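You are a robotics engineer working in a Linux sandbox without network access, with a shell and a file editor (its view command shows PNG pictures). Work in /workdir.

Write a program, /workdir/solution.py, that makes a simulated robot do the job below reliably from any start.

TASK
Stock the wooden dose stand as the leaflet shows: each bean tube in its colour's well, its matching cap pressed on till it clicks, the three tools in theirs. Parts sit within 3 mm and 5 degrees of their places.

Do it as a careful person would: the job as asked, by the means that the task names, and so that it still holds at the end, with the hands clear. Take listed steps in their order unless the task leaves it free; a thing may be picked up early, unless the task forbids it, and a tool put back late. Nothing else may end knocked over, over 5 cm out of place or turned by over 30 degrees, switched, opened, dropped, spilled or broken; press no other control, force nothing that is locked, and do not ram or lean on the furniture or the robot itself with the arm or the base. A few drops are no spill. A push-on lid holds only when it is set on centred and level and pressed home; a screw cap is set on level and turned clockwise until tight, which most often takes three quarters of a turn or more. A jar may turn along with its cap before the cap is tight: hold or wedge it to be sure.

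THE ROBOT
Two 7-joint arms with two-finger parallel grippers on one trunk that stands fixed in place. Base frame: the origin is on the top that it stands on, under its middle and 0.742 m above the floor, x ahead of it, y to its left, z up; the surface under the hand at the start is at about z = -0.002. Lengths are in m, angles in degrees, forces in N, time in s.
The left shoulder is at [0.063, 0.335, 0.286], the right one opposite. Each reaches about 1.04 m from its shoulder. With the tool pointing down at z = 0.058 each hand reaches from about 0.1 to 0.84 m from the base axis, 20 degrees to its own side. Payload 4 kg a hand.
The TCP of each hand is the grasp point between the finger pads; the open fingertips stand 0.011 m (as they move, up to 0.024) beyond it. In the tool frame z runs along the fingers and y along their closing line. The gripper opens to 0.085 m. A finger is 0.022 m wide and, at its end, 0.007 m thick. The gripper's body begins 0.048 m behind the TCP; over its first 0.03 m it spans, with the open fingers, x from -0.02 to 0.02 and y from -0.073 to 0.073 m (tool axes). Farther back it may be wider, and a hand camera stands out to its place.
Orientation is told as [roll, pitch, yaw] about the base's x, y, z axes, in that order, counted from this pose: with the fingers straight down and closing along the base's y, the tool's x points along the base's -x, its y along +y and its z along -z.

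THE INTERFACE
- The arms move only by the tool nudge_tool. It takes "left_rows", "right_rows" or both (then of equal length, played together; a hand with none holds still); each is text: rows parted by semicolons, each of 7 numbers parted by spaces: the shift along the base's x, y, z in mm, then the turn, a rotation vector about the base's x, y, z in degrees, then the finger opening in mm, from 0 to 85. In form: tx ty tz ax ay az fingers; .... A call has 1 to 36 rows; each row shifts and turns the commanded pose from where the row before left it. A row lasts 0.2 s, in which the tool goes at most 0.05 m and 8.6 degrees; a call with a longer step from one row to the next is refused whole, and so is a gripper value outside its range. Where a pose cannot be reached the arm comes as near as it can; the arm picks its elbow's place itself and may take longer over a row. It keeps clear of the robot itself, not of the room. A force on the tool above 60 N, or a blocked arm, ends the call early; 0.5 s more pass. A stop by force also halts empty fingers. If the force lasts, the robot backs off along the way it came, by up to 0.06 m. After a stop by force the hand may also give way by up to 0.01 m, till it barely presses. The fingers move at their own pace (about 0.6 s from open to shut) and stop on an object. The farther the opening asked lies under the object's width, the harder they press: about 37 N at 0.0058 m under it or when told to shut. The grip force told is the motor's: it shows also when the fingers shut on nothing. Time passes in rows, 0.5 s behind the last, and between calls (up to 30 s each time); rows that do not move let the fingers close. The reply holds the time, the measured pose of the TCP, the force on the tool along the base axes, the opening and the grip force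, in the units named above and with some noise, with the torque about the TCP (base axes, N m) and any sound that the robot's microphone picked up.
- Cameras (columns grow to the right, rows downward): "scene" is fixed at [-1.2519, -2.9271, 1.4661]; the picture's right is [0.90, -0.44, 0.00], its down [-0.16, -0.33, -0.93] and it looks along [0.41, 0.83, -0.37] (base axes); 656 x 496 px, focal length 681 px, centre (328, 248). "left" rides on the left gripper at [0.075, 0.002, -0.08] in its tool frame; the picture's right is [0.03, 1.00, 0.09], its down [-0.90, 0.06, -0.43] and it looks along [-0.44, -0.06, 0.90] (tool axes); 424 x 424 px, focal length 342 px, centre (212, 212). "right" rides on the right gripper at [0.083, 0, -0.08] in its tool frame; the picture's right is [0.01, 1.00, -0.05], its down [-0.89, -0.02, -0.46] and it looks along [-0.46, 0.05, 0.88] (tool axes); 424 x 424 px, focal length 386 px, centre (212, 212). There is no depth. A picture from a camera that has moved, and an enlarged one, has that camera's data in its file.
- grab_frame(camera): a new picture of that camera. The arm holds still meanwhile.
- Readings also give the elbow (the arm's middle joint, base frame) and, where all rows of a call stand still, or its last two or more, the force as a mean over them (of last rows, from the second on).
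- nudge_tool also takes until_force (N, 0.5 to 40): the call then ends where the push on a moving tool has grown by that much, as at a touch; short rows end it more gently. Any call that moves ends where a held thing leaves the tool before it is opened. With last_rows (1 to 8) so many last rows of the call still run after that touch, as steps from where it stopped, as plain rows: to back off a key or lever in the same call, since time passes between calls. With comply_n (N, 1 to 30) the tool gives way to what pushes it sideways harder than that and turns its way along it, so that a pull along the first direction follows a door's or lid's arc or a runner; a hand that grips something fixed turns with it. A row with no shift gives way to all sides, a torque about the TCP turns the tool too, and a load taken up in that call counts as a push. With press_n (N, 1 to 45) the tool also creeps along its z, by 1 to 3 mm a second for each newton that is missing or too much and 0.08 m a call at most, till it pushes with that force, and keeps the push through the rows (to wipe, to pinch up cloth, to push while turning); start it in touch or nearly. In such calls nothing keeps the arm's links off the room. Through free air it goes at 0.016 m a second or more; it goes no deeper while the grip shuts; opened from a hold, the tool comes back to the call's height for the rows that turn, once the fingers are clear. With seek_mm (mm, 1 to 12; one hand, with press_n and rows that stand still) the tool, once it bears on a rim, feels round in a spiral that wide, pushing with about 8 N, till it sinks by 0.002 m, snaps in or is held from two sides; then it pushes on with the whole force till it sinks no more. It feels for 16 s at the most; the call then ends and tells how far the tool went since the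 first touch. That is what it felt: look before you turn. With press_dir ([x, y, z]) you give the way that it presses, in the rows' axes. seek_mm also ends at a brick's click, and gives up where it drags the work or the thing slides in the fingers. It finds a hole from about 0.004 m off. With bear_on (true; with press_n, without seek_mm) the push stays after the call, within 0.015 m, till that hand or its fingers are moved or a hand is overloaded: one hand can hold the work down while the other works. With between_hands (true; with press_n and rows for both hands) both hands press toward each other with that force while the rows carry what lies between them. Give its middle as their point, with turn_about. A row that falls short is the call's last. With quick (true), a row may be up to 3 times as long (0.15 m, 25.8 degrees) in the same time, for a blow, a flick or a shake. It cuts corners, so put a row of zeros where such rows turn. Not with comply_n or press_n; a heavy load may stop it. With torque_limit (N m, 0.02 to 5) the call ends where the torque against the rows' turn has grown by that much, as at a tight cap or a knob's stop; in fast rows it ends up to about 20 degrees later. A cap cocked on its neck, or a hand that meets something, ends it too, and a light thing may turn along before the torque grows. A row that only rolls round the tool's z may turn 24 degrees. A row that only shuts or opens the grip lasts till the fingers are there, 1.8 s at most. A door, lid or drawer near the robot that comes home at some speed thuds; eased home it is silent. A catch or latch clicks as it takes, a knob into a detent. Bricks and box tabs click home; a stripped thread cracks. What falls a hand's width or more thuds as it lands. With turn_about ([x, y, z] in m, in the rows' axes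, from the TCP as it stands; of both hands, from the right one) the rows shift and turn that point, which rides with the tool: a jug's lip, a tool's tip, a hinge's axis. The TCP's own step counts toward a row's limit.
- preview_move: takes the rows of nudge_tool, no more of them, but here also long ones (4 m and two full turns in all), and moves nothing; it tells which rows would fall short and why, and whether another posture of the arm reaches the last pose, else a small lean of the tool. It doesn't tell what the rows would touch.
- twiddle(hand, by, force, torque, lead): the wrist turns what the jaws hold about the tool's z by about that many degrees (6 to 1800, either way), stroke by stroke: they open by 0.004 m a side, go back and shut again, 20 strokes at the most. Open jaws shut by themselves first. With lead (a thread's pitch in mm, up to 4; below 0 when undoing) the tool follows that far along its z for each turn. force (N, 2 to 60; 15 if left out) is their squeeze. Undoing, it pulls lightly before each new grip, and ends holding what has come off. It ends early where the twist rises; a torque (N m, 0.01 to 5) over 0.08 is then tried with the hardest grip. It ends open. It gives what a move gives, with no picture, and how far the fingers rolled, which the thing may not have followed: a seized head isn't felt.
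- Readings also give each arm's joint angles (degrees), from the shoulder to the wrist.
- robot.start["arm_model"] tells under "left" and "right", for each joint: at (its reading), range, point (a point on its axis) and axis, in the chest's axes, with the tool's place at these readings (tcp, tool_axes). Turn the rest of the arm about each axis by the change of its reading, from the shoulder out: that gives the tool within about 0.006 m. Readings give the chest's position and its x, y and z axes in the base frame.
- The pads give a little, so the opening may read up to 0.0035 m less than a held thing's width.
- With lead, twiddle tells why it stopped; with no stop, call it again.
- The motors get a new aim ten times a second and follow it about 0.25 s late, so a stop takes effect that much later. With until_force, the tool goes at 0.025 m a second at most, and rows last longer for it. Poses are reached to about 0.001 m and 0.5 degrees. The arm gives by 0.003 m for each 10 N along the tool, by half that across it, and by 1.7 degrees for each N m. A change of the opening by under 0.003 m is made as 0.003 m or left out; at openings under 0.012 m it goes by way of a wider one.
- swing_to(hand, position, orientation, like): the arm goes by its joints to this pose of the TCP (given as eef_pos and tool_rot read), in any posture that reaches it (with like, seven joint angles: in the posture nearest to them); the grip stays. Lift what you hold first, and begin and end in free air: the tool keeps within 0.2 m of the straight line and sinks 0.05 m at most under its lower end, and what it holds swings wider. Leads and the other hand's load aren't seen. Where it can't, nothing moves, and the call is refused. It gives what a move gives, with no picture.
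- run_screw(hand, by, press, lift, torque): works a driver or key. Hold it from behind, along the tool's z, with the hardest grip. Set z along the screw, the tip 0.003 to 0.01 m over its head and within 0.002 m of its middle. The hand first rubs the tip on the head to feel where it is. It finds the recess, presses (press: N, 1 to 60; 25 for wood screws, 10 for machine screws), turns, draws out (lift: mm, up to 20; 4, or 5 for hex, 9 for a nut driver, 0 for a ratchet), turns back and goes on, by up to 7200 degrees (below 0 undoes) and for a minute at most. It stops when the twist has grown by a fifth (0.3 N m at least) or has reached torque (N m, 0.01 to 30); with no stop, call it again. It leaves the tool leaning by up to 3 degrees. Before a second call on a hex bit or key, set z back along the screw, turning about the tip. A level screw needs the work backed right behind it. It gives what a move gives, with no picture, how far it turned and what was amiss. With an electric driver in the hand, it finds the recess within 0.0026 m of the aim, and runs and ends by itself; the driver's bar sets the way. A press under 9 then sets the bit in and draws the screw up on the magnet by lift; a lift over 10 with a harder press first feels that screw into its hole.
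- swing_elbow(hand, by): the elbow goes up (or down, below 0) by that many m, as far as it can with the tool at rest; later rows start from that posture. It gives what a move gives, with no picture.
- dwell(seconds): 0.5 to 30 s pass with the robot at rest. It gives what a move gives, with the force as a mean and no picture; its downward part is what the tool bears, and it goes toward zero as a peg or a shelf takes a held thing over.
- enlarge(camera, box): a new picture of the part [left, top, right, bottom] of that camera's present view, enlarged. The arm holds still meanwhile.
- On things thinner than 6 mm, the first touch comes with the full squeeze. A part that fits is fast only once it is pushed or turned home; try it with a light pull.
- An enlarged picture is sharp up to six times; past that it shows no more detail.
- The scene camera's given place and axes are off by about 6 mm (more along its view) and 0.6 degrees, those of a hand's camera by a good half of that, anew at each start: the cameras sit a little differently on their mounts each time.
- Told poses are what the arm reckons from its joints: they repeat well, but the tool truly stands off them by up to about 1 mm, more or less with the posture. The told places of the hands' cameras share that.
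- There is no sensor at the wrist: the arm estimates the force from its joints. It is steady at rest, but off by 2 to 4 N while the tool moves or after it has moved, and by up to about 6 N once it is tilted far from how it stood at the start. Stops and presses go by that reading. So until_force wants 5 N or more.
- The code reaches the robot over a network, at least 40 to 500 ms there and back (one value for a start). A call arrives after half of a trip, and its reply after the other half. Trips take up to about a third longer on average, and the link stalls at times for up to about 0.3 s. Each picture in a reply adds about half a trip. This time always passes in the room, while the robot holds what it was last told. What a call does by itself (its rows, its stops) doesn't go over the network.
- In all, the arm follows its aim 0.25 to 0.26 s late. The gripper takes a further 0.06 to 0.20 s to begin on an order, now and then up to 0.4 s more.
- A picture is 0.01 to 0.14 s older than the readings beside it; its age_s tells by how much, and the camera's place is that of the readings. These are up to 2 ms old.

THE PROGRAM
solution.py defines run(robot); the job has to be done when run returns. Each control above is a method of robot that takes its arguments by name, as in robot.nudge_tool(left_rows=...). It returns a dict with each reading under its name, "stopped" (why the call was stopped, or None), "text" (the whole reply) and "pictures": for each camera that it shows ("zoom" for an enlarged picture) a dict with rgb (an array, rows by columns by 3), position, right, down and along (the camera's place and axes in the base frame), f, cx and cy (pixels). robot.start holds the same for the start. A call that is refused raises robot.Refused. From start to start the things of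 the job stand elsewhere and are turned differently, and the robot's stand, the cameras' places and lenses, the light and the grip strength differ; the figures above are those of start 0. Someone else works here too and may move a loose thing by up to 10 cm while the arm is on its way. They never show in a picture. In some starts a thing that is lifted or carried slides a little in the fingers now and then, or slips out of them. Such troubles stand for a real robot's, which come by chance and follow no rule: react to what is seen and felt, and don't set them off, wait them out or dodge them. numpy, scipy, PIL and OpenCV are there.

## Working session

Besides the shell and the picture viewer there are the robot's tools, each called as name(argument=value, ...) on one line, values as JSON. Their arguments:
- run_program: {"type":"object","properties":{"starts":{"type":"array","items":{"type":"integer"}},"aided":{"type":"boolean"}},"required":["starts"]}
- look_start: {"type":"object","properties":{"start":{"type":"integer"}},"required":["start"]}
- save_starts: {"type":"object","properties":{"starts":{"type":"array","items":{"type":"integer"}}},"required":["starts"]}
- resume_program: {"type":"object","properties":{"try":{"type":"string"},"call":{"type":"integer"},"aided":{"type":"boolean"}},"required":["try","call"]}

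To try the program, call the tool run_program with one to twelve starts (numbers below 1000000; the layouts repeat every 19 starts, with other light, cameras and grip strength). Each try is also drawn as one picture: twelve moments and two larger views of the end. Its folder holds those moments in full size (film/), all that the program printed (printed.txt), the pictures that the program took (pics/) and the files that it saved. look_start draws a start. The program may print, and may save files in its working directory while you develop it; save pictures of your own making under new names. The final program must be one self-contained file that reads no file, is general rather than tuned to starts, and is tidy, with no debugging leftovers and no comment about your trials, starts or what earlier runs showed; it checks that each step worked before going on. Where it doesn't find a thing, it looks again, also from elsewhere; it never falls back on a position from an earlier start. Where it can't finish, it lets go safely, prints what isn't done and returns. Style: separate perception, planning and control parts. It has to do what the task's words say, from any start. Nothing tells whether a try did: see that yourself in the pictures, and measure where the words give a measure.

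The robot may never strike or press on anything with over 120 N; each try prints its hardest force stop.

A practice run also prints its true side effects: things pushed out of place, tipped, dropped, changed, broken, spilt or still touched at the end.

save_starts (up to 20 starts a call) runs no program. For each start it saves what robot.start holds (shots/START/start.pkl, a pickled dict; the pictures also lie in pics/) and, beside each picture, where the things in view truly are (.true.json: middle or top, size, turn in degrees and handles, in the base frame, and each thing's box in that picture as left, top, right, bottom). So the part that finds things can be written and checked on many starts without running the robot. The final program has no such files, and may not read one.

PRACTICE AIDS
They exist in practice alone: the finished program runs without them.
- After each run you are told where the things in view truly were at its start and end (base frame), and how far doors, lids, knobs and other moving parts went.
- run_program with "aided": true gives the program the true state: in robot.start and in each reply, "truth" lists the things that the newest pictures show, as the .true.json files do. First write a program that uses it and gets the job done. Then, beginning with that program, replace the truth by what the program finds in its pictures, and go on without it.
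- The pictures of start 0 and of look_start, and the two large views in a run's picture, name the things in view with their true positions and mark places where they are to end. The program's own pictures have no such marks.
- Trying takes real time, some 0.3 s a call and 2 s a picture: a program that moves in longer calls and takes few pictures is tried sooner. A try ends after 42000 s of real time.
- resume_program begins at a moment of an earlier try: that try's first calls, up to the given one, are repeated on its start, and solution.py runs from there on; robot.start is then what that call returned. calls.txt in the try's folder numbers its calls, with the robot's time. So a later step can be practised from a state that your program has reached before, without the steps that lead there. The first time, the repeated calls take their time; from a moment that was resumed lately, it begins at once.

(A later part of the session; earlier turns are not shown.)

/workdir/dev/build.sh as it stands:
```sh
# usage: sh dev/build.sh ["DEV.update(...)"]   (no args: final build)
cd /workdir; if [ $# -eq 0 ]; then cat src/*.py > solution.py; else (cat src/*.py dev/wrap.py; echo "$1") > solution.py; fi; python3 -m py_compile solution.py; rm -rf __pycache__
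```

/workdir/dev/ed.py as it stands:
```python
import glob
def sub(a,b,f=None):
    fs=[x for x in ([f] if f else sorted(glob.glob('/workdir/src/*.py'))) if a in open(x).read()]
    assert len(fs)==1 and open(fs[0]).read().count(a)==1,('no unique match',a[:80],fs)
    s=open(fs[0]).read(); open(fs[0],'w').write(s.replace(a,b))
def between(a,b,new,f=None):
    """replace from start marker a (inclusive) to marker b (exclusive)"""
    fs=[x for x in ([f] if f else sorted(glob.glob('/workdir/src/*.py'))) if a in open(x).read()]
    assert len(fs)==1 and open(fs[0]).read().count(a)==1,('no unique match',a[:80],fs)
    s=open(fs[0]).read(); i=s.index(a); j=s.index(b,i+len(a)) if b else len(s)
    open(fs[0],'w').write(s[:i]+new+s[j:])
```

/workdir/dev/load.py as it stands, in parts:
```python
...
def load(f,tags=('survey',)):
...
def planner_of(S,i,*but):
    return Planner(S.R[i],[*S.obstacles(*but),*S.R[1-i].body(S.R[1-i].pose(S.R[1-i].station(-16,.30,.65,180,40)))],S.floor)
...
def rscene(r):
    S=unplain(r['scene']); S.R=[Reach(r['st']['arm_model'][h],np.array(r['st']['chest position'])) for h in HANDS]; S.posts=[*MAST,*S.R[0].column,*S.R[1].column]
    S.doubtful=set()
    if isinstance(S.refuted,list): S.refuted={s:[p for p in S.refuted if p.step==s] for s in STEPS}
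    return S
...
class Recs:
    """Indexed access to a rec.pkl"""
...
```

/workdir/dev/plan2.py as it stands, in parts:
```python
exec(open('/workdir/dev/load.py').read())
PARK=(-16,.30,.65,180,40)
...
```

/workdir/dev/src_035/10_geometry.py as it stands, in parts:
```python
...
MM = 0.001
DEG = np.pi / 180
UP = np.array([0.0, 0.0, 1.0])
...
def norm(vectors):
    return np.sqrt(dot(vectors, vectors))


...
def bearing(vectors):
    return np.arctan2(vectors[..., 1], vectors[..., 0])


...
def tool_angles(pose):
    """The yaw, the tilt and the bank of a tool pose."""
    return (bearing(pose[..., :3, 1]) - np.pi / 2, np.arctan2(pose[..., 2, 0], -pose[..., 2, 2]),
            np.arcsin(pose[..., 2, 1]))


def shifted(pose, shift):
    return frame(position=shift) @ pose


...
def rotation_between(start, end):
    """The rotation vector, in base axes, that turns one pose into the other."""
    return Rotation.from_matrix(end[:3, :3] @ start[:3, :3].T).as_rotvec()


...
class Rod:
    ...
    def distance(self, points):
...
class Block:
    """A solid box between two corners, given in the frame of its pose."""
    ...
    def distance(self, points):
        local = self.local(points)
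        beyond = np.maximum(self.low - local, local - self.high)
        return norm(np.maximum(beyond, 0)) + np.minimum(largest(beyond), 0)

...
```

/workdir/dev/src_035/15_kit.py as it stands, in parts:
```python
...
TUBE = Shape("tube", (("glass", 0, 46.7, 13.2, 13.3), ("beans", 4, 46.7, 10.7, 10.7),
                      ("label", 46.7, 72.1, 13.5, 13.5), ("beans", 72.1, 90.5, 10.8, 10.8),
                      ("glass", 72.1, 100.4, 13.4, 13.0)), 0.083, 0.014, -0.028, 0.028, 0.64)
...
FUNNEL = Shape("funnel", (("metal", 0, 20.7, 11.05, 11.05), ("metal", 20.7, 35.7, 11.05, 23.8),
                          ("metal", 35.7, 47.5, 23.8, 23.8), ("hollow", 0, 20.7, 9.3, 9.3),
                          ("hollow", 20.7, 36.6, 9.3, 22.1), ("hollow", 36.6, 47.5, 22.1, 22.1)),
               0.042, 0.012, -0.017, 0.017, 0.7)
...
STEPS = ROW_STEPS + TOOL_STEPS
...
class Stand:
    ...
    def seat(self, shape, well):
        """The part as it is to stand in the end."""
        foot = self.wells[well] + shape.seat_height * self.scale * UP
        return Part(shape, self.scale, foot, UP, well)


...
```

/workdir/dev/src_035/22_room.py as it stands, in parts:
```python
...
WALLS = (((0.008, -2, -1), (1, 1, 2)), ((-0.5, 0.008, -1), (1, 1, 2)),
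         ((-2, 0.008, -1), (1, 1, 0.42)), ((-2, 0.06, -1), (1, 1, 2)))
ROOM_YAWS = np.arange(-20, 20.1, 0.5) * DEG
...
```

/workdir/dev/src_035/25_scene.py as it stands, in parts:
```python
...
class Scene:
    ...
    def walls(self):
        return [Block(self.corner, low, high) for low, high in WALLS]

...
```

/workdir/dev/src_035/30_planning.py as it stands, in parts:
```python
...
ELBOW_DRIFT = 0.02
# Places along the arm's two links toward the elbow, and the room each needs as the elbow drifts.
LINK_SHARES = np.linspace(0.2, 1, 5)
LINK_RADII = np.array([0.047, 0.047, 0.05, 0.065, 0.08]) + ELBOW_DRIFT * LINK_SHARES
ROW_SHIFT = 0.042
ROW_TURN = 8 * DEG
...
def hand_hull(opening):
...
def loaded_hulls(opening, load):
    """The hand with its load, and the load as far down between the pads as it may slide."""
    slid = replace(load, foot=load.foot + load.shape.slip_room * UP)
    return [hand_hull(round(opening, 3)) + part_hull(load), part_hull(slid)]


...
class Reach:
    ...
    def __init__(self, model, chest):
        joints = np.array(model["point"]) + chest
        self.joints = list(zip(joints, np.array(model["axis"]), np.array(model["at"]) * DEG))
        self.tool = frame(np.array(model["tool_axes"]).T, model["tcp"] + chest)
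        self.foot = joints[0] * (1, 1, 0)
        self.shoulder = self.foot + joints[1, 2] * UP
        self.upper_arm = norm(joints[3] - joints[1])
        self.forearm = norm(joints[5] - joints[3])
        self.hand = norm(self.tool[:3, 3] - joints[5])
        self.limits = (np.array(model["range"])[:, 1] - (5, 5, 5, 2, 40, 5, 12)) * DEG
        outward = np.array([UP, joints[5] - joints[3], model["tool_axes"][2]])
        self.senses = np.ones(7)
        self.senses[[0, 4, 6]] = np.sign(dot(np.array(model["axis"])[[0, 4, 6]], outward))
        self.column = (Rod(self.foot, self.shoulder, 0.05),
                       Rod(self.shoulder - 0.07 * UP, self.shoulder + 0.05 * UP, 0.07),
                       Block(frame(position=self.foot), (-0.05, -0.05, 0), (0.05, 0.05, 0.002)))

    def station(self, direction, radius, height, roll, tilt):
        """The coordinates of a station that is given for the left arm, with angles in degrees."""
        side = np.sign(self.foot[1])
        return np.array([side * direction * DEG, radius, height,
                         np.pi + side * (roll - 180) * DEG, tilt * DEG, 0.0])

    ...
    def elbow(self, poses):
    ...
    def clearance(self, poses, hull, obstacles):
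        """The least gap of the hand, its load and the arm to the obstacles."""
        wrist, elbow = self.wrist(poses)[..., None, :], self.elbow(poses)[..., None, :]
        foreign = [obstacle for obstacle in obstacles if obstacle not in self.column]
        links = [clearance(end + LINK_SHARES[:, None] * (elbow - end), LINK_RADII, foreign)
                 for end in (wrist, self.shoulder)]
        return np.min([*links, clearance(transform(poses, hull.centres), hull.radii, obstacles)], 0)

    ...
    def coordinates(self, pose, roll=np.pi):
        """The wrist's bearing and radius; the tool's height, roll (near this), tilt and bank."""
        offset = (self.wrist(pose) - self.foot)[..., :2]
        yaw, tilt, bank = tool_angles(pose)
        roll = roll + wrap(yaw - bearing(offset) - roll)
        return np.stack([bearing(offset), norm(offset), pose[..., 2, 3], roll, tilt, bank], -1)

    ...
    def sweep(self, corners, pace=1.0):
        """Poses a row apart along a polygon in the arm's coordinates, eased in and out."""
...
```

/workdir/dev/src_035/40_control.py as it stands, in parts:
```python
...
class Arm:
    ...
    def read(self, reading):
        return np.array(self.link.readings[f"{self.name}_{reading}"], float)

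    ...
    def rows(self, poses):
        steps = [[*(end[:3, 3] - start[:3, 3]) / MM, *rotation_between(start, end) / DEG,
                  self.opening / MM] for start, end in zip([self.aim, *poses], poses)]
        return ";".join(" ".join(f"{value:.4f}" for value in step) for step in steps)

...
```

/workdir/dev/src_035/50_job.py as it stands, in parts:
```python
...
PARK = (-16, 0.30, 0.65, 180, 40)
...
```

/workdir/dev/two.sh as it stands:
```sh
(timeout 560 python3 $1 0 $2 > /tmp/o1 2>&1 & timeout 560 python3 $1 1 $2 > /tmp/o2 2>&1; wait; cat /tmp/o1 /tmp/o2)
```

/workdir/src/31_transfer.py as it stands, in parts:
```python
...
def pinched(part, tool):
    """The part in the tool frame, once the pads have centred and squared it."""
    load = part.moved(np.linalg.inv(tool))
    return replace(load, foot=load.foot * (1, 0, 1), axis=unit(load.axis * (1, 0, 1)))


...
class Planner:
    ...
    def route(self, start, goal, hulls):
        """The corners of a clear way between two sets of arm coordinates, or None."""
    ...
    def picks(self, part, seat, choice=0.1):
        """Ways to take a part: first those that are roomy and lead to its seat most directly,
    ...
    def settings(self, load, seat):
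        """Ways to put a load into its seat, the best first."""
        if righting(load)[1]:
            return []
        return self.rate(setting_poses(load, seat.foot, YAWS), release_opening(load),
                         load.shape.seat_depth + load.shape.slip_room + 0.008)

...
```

View /workdir/dev/s.png

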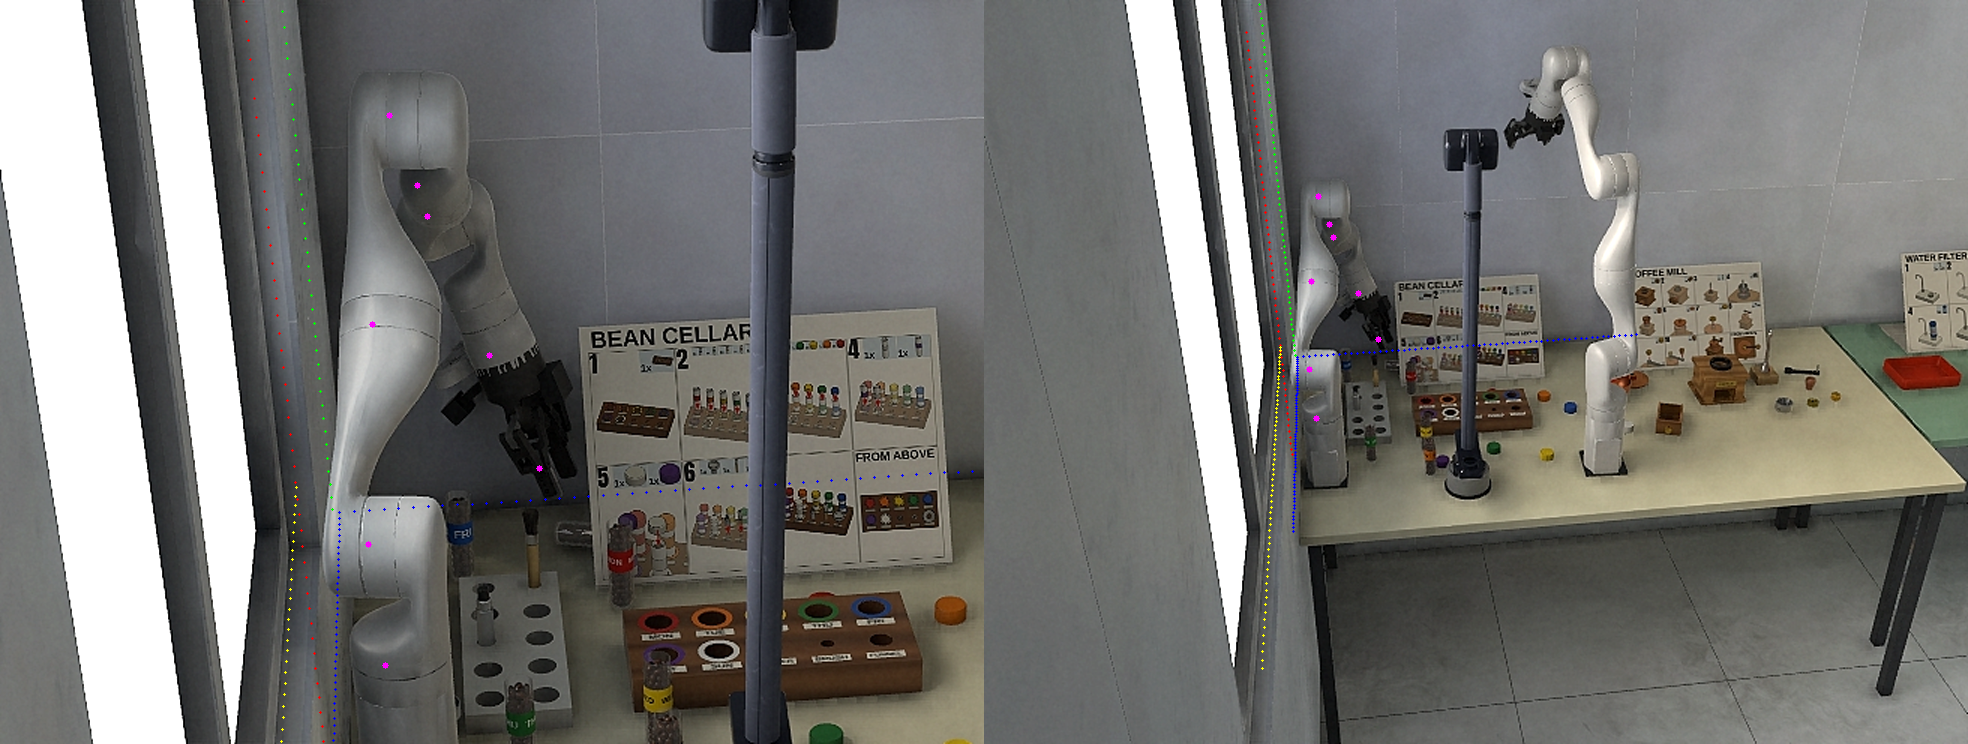

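```bash
cd /workdir && grep -c "hardest press" runs/0{19,2,3}*/log.txt | grep -v ":0"; grep -ho "leant on[^']*\|hardest press[^']*" runs/0{19,2,3}*/log.txt | sort | uniq -c; grep -h "TEXT" runs/024_start76/log.txt | head -3 | cut -c1-300; ls dev/cache; ls runs | grep -c .; ls -d runs/*/rec.pkl | tr '\n' ' '
```

```text
runs/019_start50/log.txt:18
runs/019_start51/log.txt:6
runs/036_start173/log.txt:1
      1 hardest press of base, trunk or arm so far: 51 N
      1 hardest press of base, trunk or arm so far: 54 N
      1 hardest press of base, trunk or arm so far: 57 N
      5 hardest press of base, trunk or arm so far: 59 N
     17 hardest press of base, trunk or arm so far: 72 N
      1 leant on something, up to 28 N
      1 leant on something, up to 44 N
      1 leant on something, up to 46 N
      1 leant on something, up to 51 N
      1 leant on something, up to 56 N
      1 leant on something, up to 57 N
      1 leant on something, up to 58 N
      1 leant on something, up to 59 N
      1 leant on something, up to 60 N
      2 leant on something, up to 62 N
      1 leant on something, up to 63 N
      1 leant on something, up to 65 N
      1 leant on something, up to 69 N
      1 leant on something, up to 73 N
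      1 leant on something, up to 82 N
    TEXT ['heard: snap'] F [-2.5, 1.3, 19.0]
    TEXT ['heard: snap'] F [-2.7, 2.7, 20.6]
    TEXT ['heard: snap'] F [-2.1, 0.8, 16.5]
009_0.pkl
009_11.pkl
009_12.pkl
009_14.pkl
009_16.pkl
009_4.pkl
009_5.pkl
009_6.pkl
013_0.pkl
014_20.pkl
014_21.pkl
014_28.pkl
014_32.pkl
014_33.pkl
014_34.pkl
r029_158.pkl
r029_162.pkl
r034_172.pkl
116
runs/015_start0/rec.pkl runs/016_start20/rec.pkl runs/016_start21/rec.pkl runs/016_start33/rec.pkl runs/017_start40/rec.pkl runs/017_start41/rec.pkl runs/017_start43/rec.pkl runs/017_start44/rec.pkl runs/018_start45/rec.pkl runs/018_start46/rec.pkl runs/018_start47/rec.pkl runs/018_start48/rec.pkl runs/019_start49/rec.pkl runs/019_start50/rec.pkl runs/019_start51/rec.pkl runs/019_start52/rec.pkl runs/019_start53/rec.pkl runs/019_start54/rec.pkl runs/023_start55/rec.pkl runs/023_start56/rec.pkl runs/023_start59/rec.pkl runs/023_start69/rec.pkl runs/023_start70/rec.pkl runs/023_start73/rec.pkl runs/024_start76/rec.pkl runs/024_start77/rec.pkl runs/024_start79/rec.pkl runs/024_start80/rec.pkl runs/024_start81/rec.pkl runs/024_start82/rec.pkl runs/032_start140/rec.pkl runs/032_start151/rec.pkl runs/032_start156/rec.pkl runs/032_start158/rec.pkl runs/032_start162/rec.pkl runs/033_start101/rec.pkl runs/033_start140/rec.pkl runs/033_start149/rec.pkl runs/033_start162/rec.pkl runs/035_start140/rec.pkl runs/035_start149/rec.pkl runs/035_start172/rec.pkl runs/035_start173/rec.pkl runs/035_start189/rec.pkl runs/036_start149/rec.pkl runs/036_start173/rec.pkl 
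```

```bash
cd /workdir && grep -h -B3 "leant on" runs/019_start5[01]/log.txt | cut -c1-170 | head -50; cat > /tmp/t17.py <<'EOF'
exec(open('/workdir/dev/load.py').read())
names=[os.path.basename(os.path.dirname(f)).replace('start','') for f in sorted(glob.glob('/workdir/runs/0[23]*/rec.pkl')+glob.glob('/workdir/runs/019*/rec.pkl'))]
out={}
for n in names[int(sys.argv[1])::2]:
    R=Recs(n); S=rscene(R[len(R.I)-1]); r=S.R[0]; rows=[]
    for i in range(len(R.I)):
        x=R[i]
        if x['hand']=='left':
            e=r.elbow(x['pose']); P=r.shoulder+np.linspace(0,1,11)[:,None]*(e-r.shoulder); d=S.walls[1].distance(P); rows.append((d[:8].min(),d[:8].argmin(),d[-1],x['tag'].split('/')[-1],bearing(e-r.foot)/DEG))
    rows.sort(); print(n,'L',int(n[4:])%19,'shoulder',((r.shoulder-S.corner[:3,3])@S.corner[:3,:3]).round(3)[:2],[(round(a/MM),int(b),round(c/MM),t,round(j)) for a,b,c,t,j in rows[:3]],flush=True)
EOF
sh dev/two.sh /tmp/t17.py | sort -k3,3n; cat dev/plan2.py
```

```text
    approach -> 
  insert -> False
  lay_over t=1186/1064
      TEXT ['the left upper arm leant on something, up to 57 N', 'hardest press of base, trunk or arm so far: 51 N', 'stops so far: 1', 'stopped in row 7 (left hand): the
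--
    approach -> 
  insert -> False
  lay_over t=1201/1083
      TEXT ['the left upper arm leant on something, up to 82 N', 'hardest press of base, trunk or arm so far: 72 N', 'stops so far: 2', 'stopped in row 4 (left hand): the
--
    approach -> 
  insert -> False
  lay_over t=1208/1094
      TEXT ['the left upper arm leant on something, up to 73 N', 'hardest press of base, trunk or arm so far: 72 N', 'stops so far: 3', 'stopped in row 5 (left hand): the
--
    follow tube1 v105-105 True 1.04 moved [-0.3 -0.1 -0. ] true-seen [-0.8 -1.  -0.9] tilt 0 
complete tube2 t=1392/1253
  fetch tube2 t=1392/1253
      TEXT ['the left upper arm leant on something, up to 65 N', 'hardest press of base, trunk or arm so far: 72 N', 'stops so far: 4', 'stopped in row 9 (left hand): the
--
  drift 0.038
  examine tube2 v106-109 True 1.28 tube2@[0.582 0.289 0.041] ax[0. 0. 1.] true-seen [ 0.5 -1.1 -0.1] tilt 0
  fetch tube2 t=1427/1283
      TEXT ['the left upper arm leant on something, up to 51 N', 'hardest press of base, trunk or arm so far: 72 N', 'stops so far: 5', 'stopped in row 2 (left hand): the
yellow tube: stopped in row 2 (left hand): the arm was blocked (upper arm on something outside); the commanded pose is now the measured one
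  TEXT ['the left upper arm leant on something, up to 62 N', 'hardest press of base, trunk or arm so far: 72 N', 'stops so far: 6', 'stopped in row 10 (left hand): the ar
yellow tube: stopped in row 10 (left hand): the arm was blocked (upper arm on something outside); the commanded pose is now the measured one
  TEXT ['the left upper arm leant on something, up to 69 N', 'hardest press of base, trunk or arm so far: 72 N', 'stops so far: 7', 'stopped in row 4 (left hand): the arm
yellow tube: stopped in row 4 (left hand): the arm was blocked (upper arm on something outside); the commanded pose is now the measured one
  TEXT ['the left upper arm leant on something, up to 56 N', 'hardest press of base, trunk or arm so far: 72 N', 'stops so far: 8', 'stopped in row 5 (left hand): the arm
--
  drift 0.039
  examine tube2 v110-113 True 1.30 tube2@[0.582 0.289 0.041] ax[0. 0. 1.] true-seen [ 0.5 -0.7 -0.5] tilt 0
  fetch tube2 t=1469/1318
      TEXT ['the left upper arm leant on something, up to 44 N', 'hardest press of base, trunk or arm so far: 72 N', 'stops so far: 9', 'stopped in row 2 (left hand): the
yellow tube: stopped in row 2 (left hand): the arm was blocked (upper arm on something outside); the commanded pose is now the measured one
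  TEXT ['the left upper arm leant on something, up to 60 N', 'hardest press of base, trunk or arm so far: 72 N', 'stops so far: 10', 'stopped in row 9 (left hand): the ar
--
  drift 0.040
  examine tube2 v114-117 True 1.30 tube2@[0.581 0.289 0.041] ax[0. 0. 1.] true-seen [ 0.6 -0.9 -0.4] tilt 0
  fetch tube2 t=1507/1349
      TEXT ['the left upper arm leant on something, up to 46 N', 'hardest press of base, trunk or arm so far: 72 N', 'stops so far: 11', 'stopped in row 5 (left hand): th
--
  drift 0.039
  examine tube2 v118-121 True 1.28 tube2@[0.582 0.289 0.041] ax[ 0. -0.  1.] true-seen [ 0.5 -1.  -0.2] tilt 0
  fetch tube2 t=1543/1380
      TEXT ['the left upper arm leant on something, up to 28 N', 'hardest press of base, trunk or arm so far: 72 N', 'stops so far: 12', 'stopped in row 4 (left hand): th
yellow tube: stopped in row 4 (left hand): the arm was blocked (upper arm on something outside); the commanded pose is now the measured one
complete -> False
complete tube3 t=1555/1387
024_76 L 0 shoulder [-0.635 -0.067] [(97, 4, 123, 'fetch', -10), (97, 4, 127, 'fetch', -10), (112, 5, 141, 'fetch', -18)]
024_77 L 1 shoulder [-0.664 -0.128] [(139, 7, 136, 'fetch', 0), (149, 5, 161, 'fetch', -5), (149, 5, 162, 'fetch', -5)]
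035_172 L 1 shoulder [-0.674 -0.128] [(129, 7, 122, 'search', 4), (136, 7, 120, 'search', 5), (137, 7, 138, 'search', 0)]
023_59 L 2 shoulder [-0.607 -0.064] [(87, 3, 117, 'fetch', -6), (88, 4, 113, 'fetch', -6), (93, 4, 123, 'fetch', -9)]
035_173 L 2 shoulder [-0.605 -0.064] [(90, 4, 117, 'complete', -8), (90, 4, 117, 'complete', -8), (91, 4, 118, 'search', -8)]
036_173 L 2 shoulder [-0.605 -0.064] [(91, 4, 117, 'complete', -9), (91, 4, 117, 'complete', -9), (92, 4, 118, 'complete', -9)]
024_79 L 3 shoulder [-0.722 -0.205] [(163, 7, 137, 'fetch', 12), (171, 7, 142, 'fetch', 12), (175, 7, 129, 'fetch', 20)]
024_80 L 4 shoulder [-0.646 -0.153] [(127, 7, 110, 'fetch', 14), (130, 7, 117, 'fetch', 9), (132, 7, 120, 'fetch', 10)]
032_156 L 4 shoulder [-0.646 -0.153] [(127, 7, 110, 'fetch', 15), (143, 7, 124, 'fetch', 14), (152, 7, 142, 'complete', 6)]
024_81 L 5 shoulder [-0.667 -0.15 ] [(148, 7, 144, 'search', 1), (149, 7, 145, 'fetch', 1), (150, 7, 146, 'fetch', 1)]
024_82 L 6 shoulder [-0.652 -0.154] [(135, 7, 122, 'fetch', 17), (143, 7, 131, 'search', 16), (143, 7, 127, 'search', 19)]
032_158 L 6 shoulder [-0.652 -0.154] [(146, 7, 139, 'fetch', 11), (151, 7, 147, 'complete', 9), (154, 7, 136, 'complete', 17)]
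033_101 L 6 shoulder [-0.654 -0.156] [(143, 7, 134, 'fetch', 14), (153, 7, 141, 'fetch', 14), (158, 7, 149, 'search', 11)]
032_140 L 7 shoulder [-0.693 -0.114] [(109, 7, 103, 'fetch', 4), (115, 7, 112, 'fetch', 3), (116, 7, 114, 'fetch', 3)]
033_140 L 7 shoulder [-0.693 -0.114] [(115, 7, 112, 'fetch', 3), (115, 7, 112, 'fetch', 3), (116, 7, 113, 'fetch', 3)]
035_140 L 7 shoulder [-0.693 -0.114] [(115, 7, 112, 'fetch', 3), (124, 7, 125, 'search', 1), (126, 7, 128, 'search', 0)]
032_162 L 10 shoulder [-0.636 -0.098] [(119, 7, 124, 'complete', -1), (120, 7, 126, 'fetch', -2), (126, 7, 116, 'complete', 1)]
033_162 L 10 shoulder [-0.636 -0.098] [(118, 7, 124, 'complete', -1), (121, 7, 126, 'fetch', -2), (127, 7, 121, 'fetch', -2)]
019_49 L 11 shoulder [-0.686 -0.163] [(139, 7, 125, 'fetch', 2), (141, 7, 128, 'fetch', 2), (147, 7, 137, 'search', 1)]
019_50 L 12 shoulder [-0.634 -0.074] [(84, 7, 79, 'fetch', -4), (91, 7, 94, 'complete', -9), (91, 7, 94, 'complete', -10)]
023_69 L 12 shoulder [-0.634 -0.062] [(107, 7, 97, 'tour', -17), (109, 5, 139, 'fetch', -24), (109, 6, 123, 'fetch', -24)]
019_51 L 13 shoulder [-0.642 -0.091] [(100, 7, 100, 'complete', -1), (100, 7, 101, 'complete', -1), (101, 7, 101, 'complete', -2)]
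023_70 L 13 shoulder [-0.652 -0.091] [(112, 6, 120, 'fetch', -6), (113, 5, 123, 'fetch', -6), (120, 5, 138, 'fetch', -9)]
019_52 L 14 shoulder [-0.714 -0.081] [(93, 7, 87, 'search', -3), (94, 7, 84, 'fetch', -2), (106, 7, 85, 'fetch', -3)]
019_53 L 15 shoulder [-0.59  -0.085] [(99, 4, 104, 'complete', -2), (100, 5, 106, 'fetch', -3), (100, 7, 101, 'fetch', -3)]
019_54 L 16 shoulder [-0.662 -0.092] [(88, 7, 84, 'fetch', -2), (89, 7, 84, 'fetch', -2), (111, 5, 121, 'fetch', -10)]
023_73 L 16 shoulder [-0.672 -0.094] [(108, 5, 114, 'fetch', -7), (110, 6, 116, 'fetch', -8), (110, 5, 118, 'fetch', -8)]
033_149 L 16 shoulder [-0.664 -0.094] [(110, 6, 116, 'complete', -8), (111, 5, 118, 'fetch', -9), (111, 5, 119, 'fetch', -9)]
035_149 L 16 shoulder [-0.664 -0.094] [(113, 6, 121, 'complete', -9), (114, 6, 121, 'complete', -9), (114, 6, 122, 'search', -10)]
036_149 L 16 shoulder [-0.664 -0.094] [(102, 5, 102, 'fetch', -6), (115, 6, 122, 'search', -10), (115, 6, 123, 'search', -10)]
023_55 L 17 shoulder [-0.64  -0.087] [(108, 6, 116, 'fetch', -4), (109, 7, 112, 'fetch', -5), (115, 5, 134, 'fetch', -7)]
023_56 L 18 shoulder [-0.67  -0.102] [(117, 6, 122, 'search', 1), (119, 7, 123, 'fetch', 1), (122, 7, 121, 'fetch', 0)]
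032_151 L 18 shoulder [-0.672 -0.088] [(107, 7, 103, 'fetch', 2), (114, 7, 122, 'search', -2), (114, 6, 124, 'search', -3)]
035_189 L 18 shoulder [-0.674 -0.088] [(101, 6, 104, 'fetch', 2), (102, 6, 105, 'fetch', 2), (102, 6, 105, 'fetch', 2)]
exec(open('/workdir/dev/load.py').read())
PARK=(-16,.30,.65,180,40)
for f in LITE[int(sys.argv[1])::2]:
    c=f.replace('/data/','/cache/'); d,V=lite(f)
    if os.path.exists(c):
        S=pickle.load(open(c,'rb'))
        S.parts={(SH[k[0].name],k[1]):replace(p,shape=SH[k[0].name]) for k,p in S.parts.items()}
    else: S=scene_of(d,V); S.survey(V); pickle.dump(S,open(c,'wb'))
    print(f[-10:],flush=True); at=[r.station(*PARK) for r in S.R]; T=time.time()
    P=lambda i,*but:Planner(S.R[i],[*S.obstacles(*but),*S.R[1-i].body(S.R[1-i].pose(S.R[1-i].station(*PARK)))],S.floor)
    act=0
    for step in STEPS:
        part=S.parts[step]; seat=S.stand.seat(*step); t0=time.time()
        opts=sorted([(g.merit+0.25*(i==act),i,g) for i in (0,1) for g in P(i,step).picks(part,seat)],key=lambda o:-o[0]); t1=time.time()
        if not opts: print('  NO PICK',step[0].name,step[1],part.foot); S.parts[step]=seat; continue
        m,i,g=opts[0]; R=S.R[i]
        if i!=act: at[i]=R.station(*PARK)
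        sw=i!=act; act=i; r1=P(i).route(at[i],R.coordinates(g.above),[hand_hull(round(g.opening,3))]); load=pinched(part,g.pose)
        ss=P(i,step,(TUBE,step[1])).settings(load,seat); r2=None
        if ss: r2=P(i,step).route(R.coordinates(g.above),R.coordinates(ss[0].above),loaded_hulls(2*part.radius,load)); at[i]=R.coordinates(shifted(ss[0].pose,0.06*UP))
        if g.merit<0.7 or not ss or ss[0].merit<0.7 or r1 is None or r2 is None or time.time()-t0>6:
            print('  ',step[0].name,step[1],part.foot[:2].round(2),'LR'[i],'m %.2f'%g.merit,np.round(np.array(yaw_and_tilt(g.pose))/DEG),'set %.2f'%(ss[0].merit if ss else -9),r1 and len(r1),r2 and len(r2),'%.1f+%.1fs'%(t1-t0,time.time()-t1))
        S.parts[step]=seat
    print('  total %.0f'%(time.time()-T))
```

```bash
cd /workdir; cat > dev/plan3.py <<'EOF'
# plans the whole job offline on the surveyed scene of each layout
exec(open('/workdir/dev/load.py').read())
names='024_76 024_77 023_59 036_173 024_79 024_80 024_81 024_82 032_140 018_46 018_47 032_162 019_49 023_69 019_50 023_70 019_52 019_53 023_73 036_149 023_55 032_151'.split()
for n in names[int(sys.argv[1])::2]:
    Rc=Recs(n); i=[k for k,x in enumerate(Rc.I) if 'explore' not in x[1]][0]; S=rscene(Rc[i])
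    S.leaflets=[Block(l.pose,l.low,(l.low[0]*-1+0.01,*l.high[1:])) for l in S.leaflets]
    at=[r.station(*PARK) for r in S.R]; act=0; out=[]; least=9
    def gap(R,poses):
        P=R.shoulder+np.linspace(0,.7,15)[:,None]*(R.elbow(poses)[...,None,:]-R.shoulder); return S.walls[1].distance(P).min()
    for step in STEPS:
        if step not in S.parts: continue
        part=S.parts[step]; seat=S.stand.seat(*step)
        opts=sorted([(g.merit+0.25*(i==act),i,g) for i in (0,1) for g in planner_of(S,i,step).picks(part,seat)],key=lambda o:-o[0])
        if not opts: out.append(f'NOPICK {step[0].name}{step[1]}'); S.parts[step]=seat; continue
        m,i,g=opts[0]; R=S.R[i]
        if i!=act: at[i]=R.station(*PARK)
        act=i; r1=planner_of(S,i).route(at[i],R.coordinates(g.above),[hand_hull(round(g.opening,3))]); load=pinched(part,g.pose)
        ss=planner_of(S,i,step,(TUBE,step[1])).settings(load,seat); r2=None
        if ss: r2=planner_of(S,i,step).route(R.coordinates(g.above),R.coordinates(ss[0].above),loaded_hulls(2*part.radius,load)); at[i]=R.coordinates(shifted(ss[0].pose,0.06*UP))
        for r in (r1,r2):
            if r: least=min(least,gap(R,R.sweep(r)),gap(R,g.pose))
        if g.merit<0.8 or not ss or ss[0].merit<0.7 or r1 is None or r2 is None:
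            out.append(f"{step[0].name}{step[1]} m{g.merit:.2f} t{tool_angles(g.pose)[1]/DEG:.0f} s{ss[0].merit if ss else -9:.1f}"+(' NOROUTE' if r1 is None or r2 is None else ''))
        S.parts[step]=seat
    print('L%02d'%(int(n[4:])%19),n,'gap',round(least/MM),' | '.join(out),flush=True)
EOF
sh dev/two.sh dev/plan3.py | sort > /tmp/plan_before.txt; cat /tmp/plan_before.txt
```

```text
L00 024_76 gap 91 funnel9 m1.03 t-18 s1.2 NOROUTE
L01 024_77 gap 138 
L02 023_59 gap 87 
L02 036_173 gap 97 
L03 024_79 gap 162 
L04 024_80 gap 129 
L05 024_81 gap 148 tube4 m0.78 t-36 s1.3
L06 024_82 gap 134 
L07 032_140 gap 115 
L08 018_46 gap 115 
L09 018_47 gap 113 
L10 032_162 gap 111 
L11 019_49 gap 139 
L12 019_50 gap 107 
L12 023_69 gap 96 
L13 023_70 gap 112 
L14 019_52 gap 112 
L15 019_53 gap 108 cap0 m0.75 t-12 s1.3
L16 023_73 gap 112 tube3 m0.38 t-12 s1.3 | tube5 m0.76 t-36 s1.2
L16 036_149 gap 112 tube3 m0.13 t-30 s1.3 | tube5 m0.76 t-36 s1.2
L17 023_55 gap 108 
L18 032_151 gap 109 
```

```bash
cd /workdir && cat > /tmp/e.py <<'EOF'
exec(open('/workdir/dev/ed.py').read())
sub("""# Places along the arm's two links toward the elbow, and the room each needs as the elbow drifts.
LINK_SHARES = np.linspace(0.2, 1, 5)
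LINK_RADII = np.array([0.047, 0.047, 0.05, 0.065, 0.08]) + ELBOW_DRIFT * LINK_SHARES
""","""# Places along forearm and upper arm toward the elbow, and the room each needs as the elbow drifts.
LINK_SHARES = np.linspace(0.2, 1, 5)
LINK_RADII = np.array([[47, 47, 50, 65, 80], [47, 77, 77, 77, 80]]) * MM + ELBOW_DRIFT * LINK_SHARES
""")
sub("""(elbow - end), LINK_RADII, foreign)
                 for end in (wrist, self.shoulder)]""","""(elbow - end), radii, foreign)
                 for end, radii in zip((wrist, self.shoulder), LINK_RADII)]""")
sub("(1, 1, 0.42)","(1, 1, 0.38)")
EOF
python3 /tmp/e.py && sh dev/two.sh dev/plan3.py | sort > /tmp/plan_after.txt; diff /tmp/plan_before.txt /tmp/plan_after.txt; wc -l /tmp/plan_*.txt
```

```text
1c1
< L00 024_76 gap 91 funnel9 m1.03 t-18 s1.2 NOROUTE
---
> L00 024_76 gap 95 
3,4c3,4
< L02 023_59 gap 87 
< L02 036_173 gap 97 
---
> L02 023_59 gap 96 
> L02 036_173 gap 96 
15c15
< L12 023_69 gap 96 
---
> L12 023_69 gap 97 funnel9 m1.22 t0 s1.2 NOROUTE
18c18
< L15 019_53 gap 108 cap0 m0.75 t-12 s1.3
---
> L15 019_53 gap 105 cap0 m0.75 t-12 s1.3
  22 /tmp/plan_after.txt
  22 /tmp/plan_before.txt
  44 total
```

```bash
cd /workdir; cat > /tmp/t19.py <<'EOF'
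src=open('/workdir/dev/plan3.py').read().replace("for n in names[int(sys.argv[1])::2]","for n in [['023_69'],['024_76']][int(sys.argv[1])]")
src=src.replace("        for r in (r1,r2):","""        if step[0] is FUNNEL:
            D=np.array([DEG,1,1,DEG,DEG,DEG]); print(n,part.foot.round(3),'r1',r1 and len(r1),'r2',r2 and len(r2),(prev/D).round(2),(R.coordinates(g.above)/D).round(2),(R.coordinates(ss[0].above)/D).round(2))
            o=ss
            while o:
                s=o[0]; t=time.time(); r=planner_of(S,i,step).route(R.coordinates(g.above),R.coordinates(s.above),loaded_hulls(2*part.radius,load)); print('  set',(R.coordinates(s.above)/D).round(2),r and len(r),round(time.time()-t))
                o=[c for c in o if norm(rotation_between(c.pose,s.pose))>40*DEG]
            o=[x[2] for x in opts if x[1]==i]
            for _ in range(5):
                if not o: break
                s=o[0]; t=time.time(); r=planner_of(S,i).route(prev,R.coordinates(s.above),[hand_hull(round(s.opening,3))]); print('  pick',(R.coordinates(s.above)/D).round(2),round(s.merit,2),r and len(r),round(time.time()-t))
                o=[c for c in o if norm(rotation_between(c.pose,s.pose))>40*DEG]
        for r in (r1,r2):""").replace("act=i; r1=","act=i; prev=at[i]; r1=")
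exec(src)
EOF
sh dev/two.sh /tmp/t19.py
```

```text
023_69 [ 0.576  0.165 -0.008] r1 None r2 5 [-59.24   0.47   0.18 185.24 -18.1    0.  ] [-17.69   0.54   0.09 233.69   0.     0.  ] [-70.3    0.51   0.11 232.3    0.1    0.  ]
  set [-70.3    0.51   0.11 232.3    0.1    0.  ] 5 1
  set [-70.19   0.51   0.11  94.19   0.1    0.  ] 6 7
  set [-70.31   0.51   0.11 274.31   0.1    0.  ] 4 3
  set [-70.2    0.51   0.11  52.2    0.1    0.  ] 5 9
  set [-70.26   0.51   0.11 190.26   0.1    0.  ] 6 3
  pick [-17.69   0.54   0.09 233.69   0.     0.  ] 1.22 None 9
  pick [-17.69   0.54   0.09 287.69   0.     0.  ] 1.2 4 1
  pick [-17.69   0.54   0.09  35.69   0.     0.  ] 1.19 4 1
  pick [-17.69   0.54   0.09 335.69   0.     0.  ] 0.91 4 0
L12 023_69 gap 97 funnel9 m1.22 t0 s1.2 NOROUTE
024_76 [ 0.588  0.168 -0.002] r1 3 r2 6 [-54.81   0.38   0.19 180.81   0.01   0.  ] [ -9.09   0.48   0.1  309.09 -18.     0.  ] [-74.4    0.57   0.12 122.4  -18.15   0.  ]
  set [-74.4    0.57   0.12 122.4  -18.15   0.  ] 6 8
  set [-76.     0.5    0.12  82.   -18.15   0.  ] 5 3
  set [-71.52   0.44   0.12  35.52 -18.15  -0.  ] 5 9
  set [-55.63   0.56   0.12 241.63 -18.15   0.  ] 4 1
  pick [ -9.09   0.48   0.1  309.09 -18.     0.  ] 0.99 3 0
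  pick [ -6.81   0.55   0.1  264.81 -18.     0.  ] 0.47 3 1
  pick [-11.51   0.59   0.1   53.51  12.     0.  ] 0.3 4 0
L00 024_76 gap 95 
```

```bash
cd /workdir && sh dev/build.sh && rm -rf dev/src_038 && cp -r src dev/src_038 && awk 'length>100{print FILENAME": "FNR}' solution.py; grep -nE "truth|open\(|pickle|DEV|start [0-9]|run 0" solution.py; wc -l solution.py; python3 - <<'EOF'
import ast,re,collections
s=open('/workdir/solution.py').read(); t=ast.parse(s); c=collections.Counter(re.findall(r'\w+',s))
names=[n.name for n in ast.walk(t) if isinstance(n,(ast.FunctionDef,ast.ClassDef))]+[x.id for n in t.body if isinstance(n,ast.Assign) for tg in n.targets for x in ast.walk(tg) if isinstance(x,ast.Name)]+[a.asname or a.name for n in t.body if isinstance(n,(ast.Import,ast.ImportFrom)) for a in n.names]
print('unused',[n for n in names if c[n]<2])
EOF
rm -rf runs/035_*/pics runs/036_*/pics
```

```text
2380 solution.py
unused ['__getitem__', '__add__']
```

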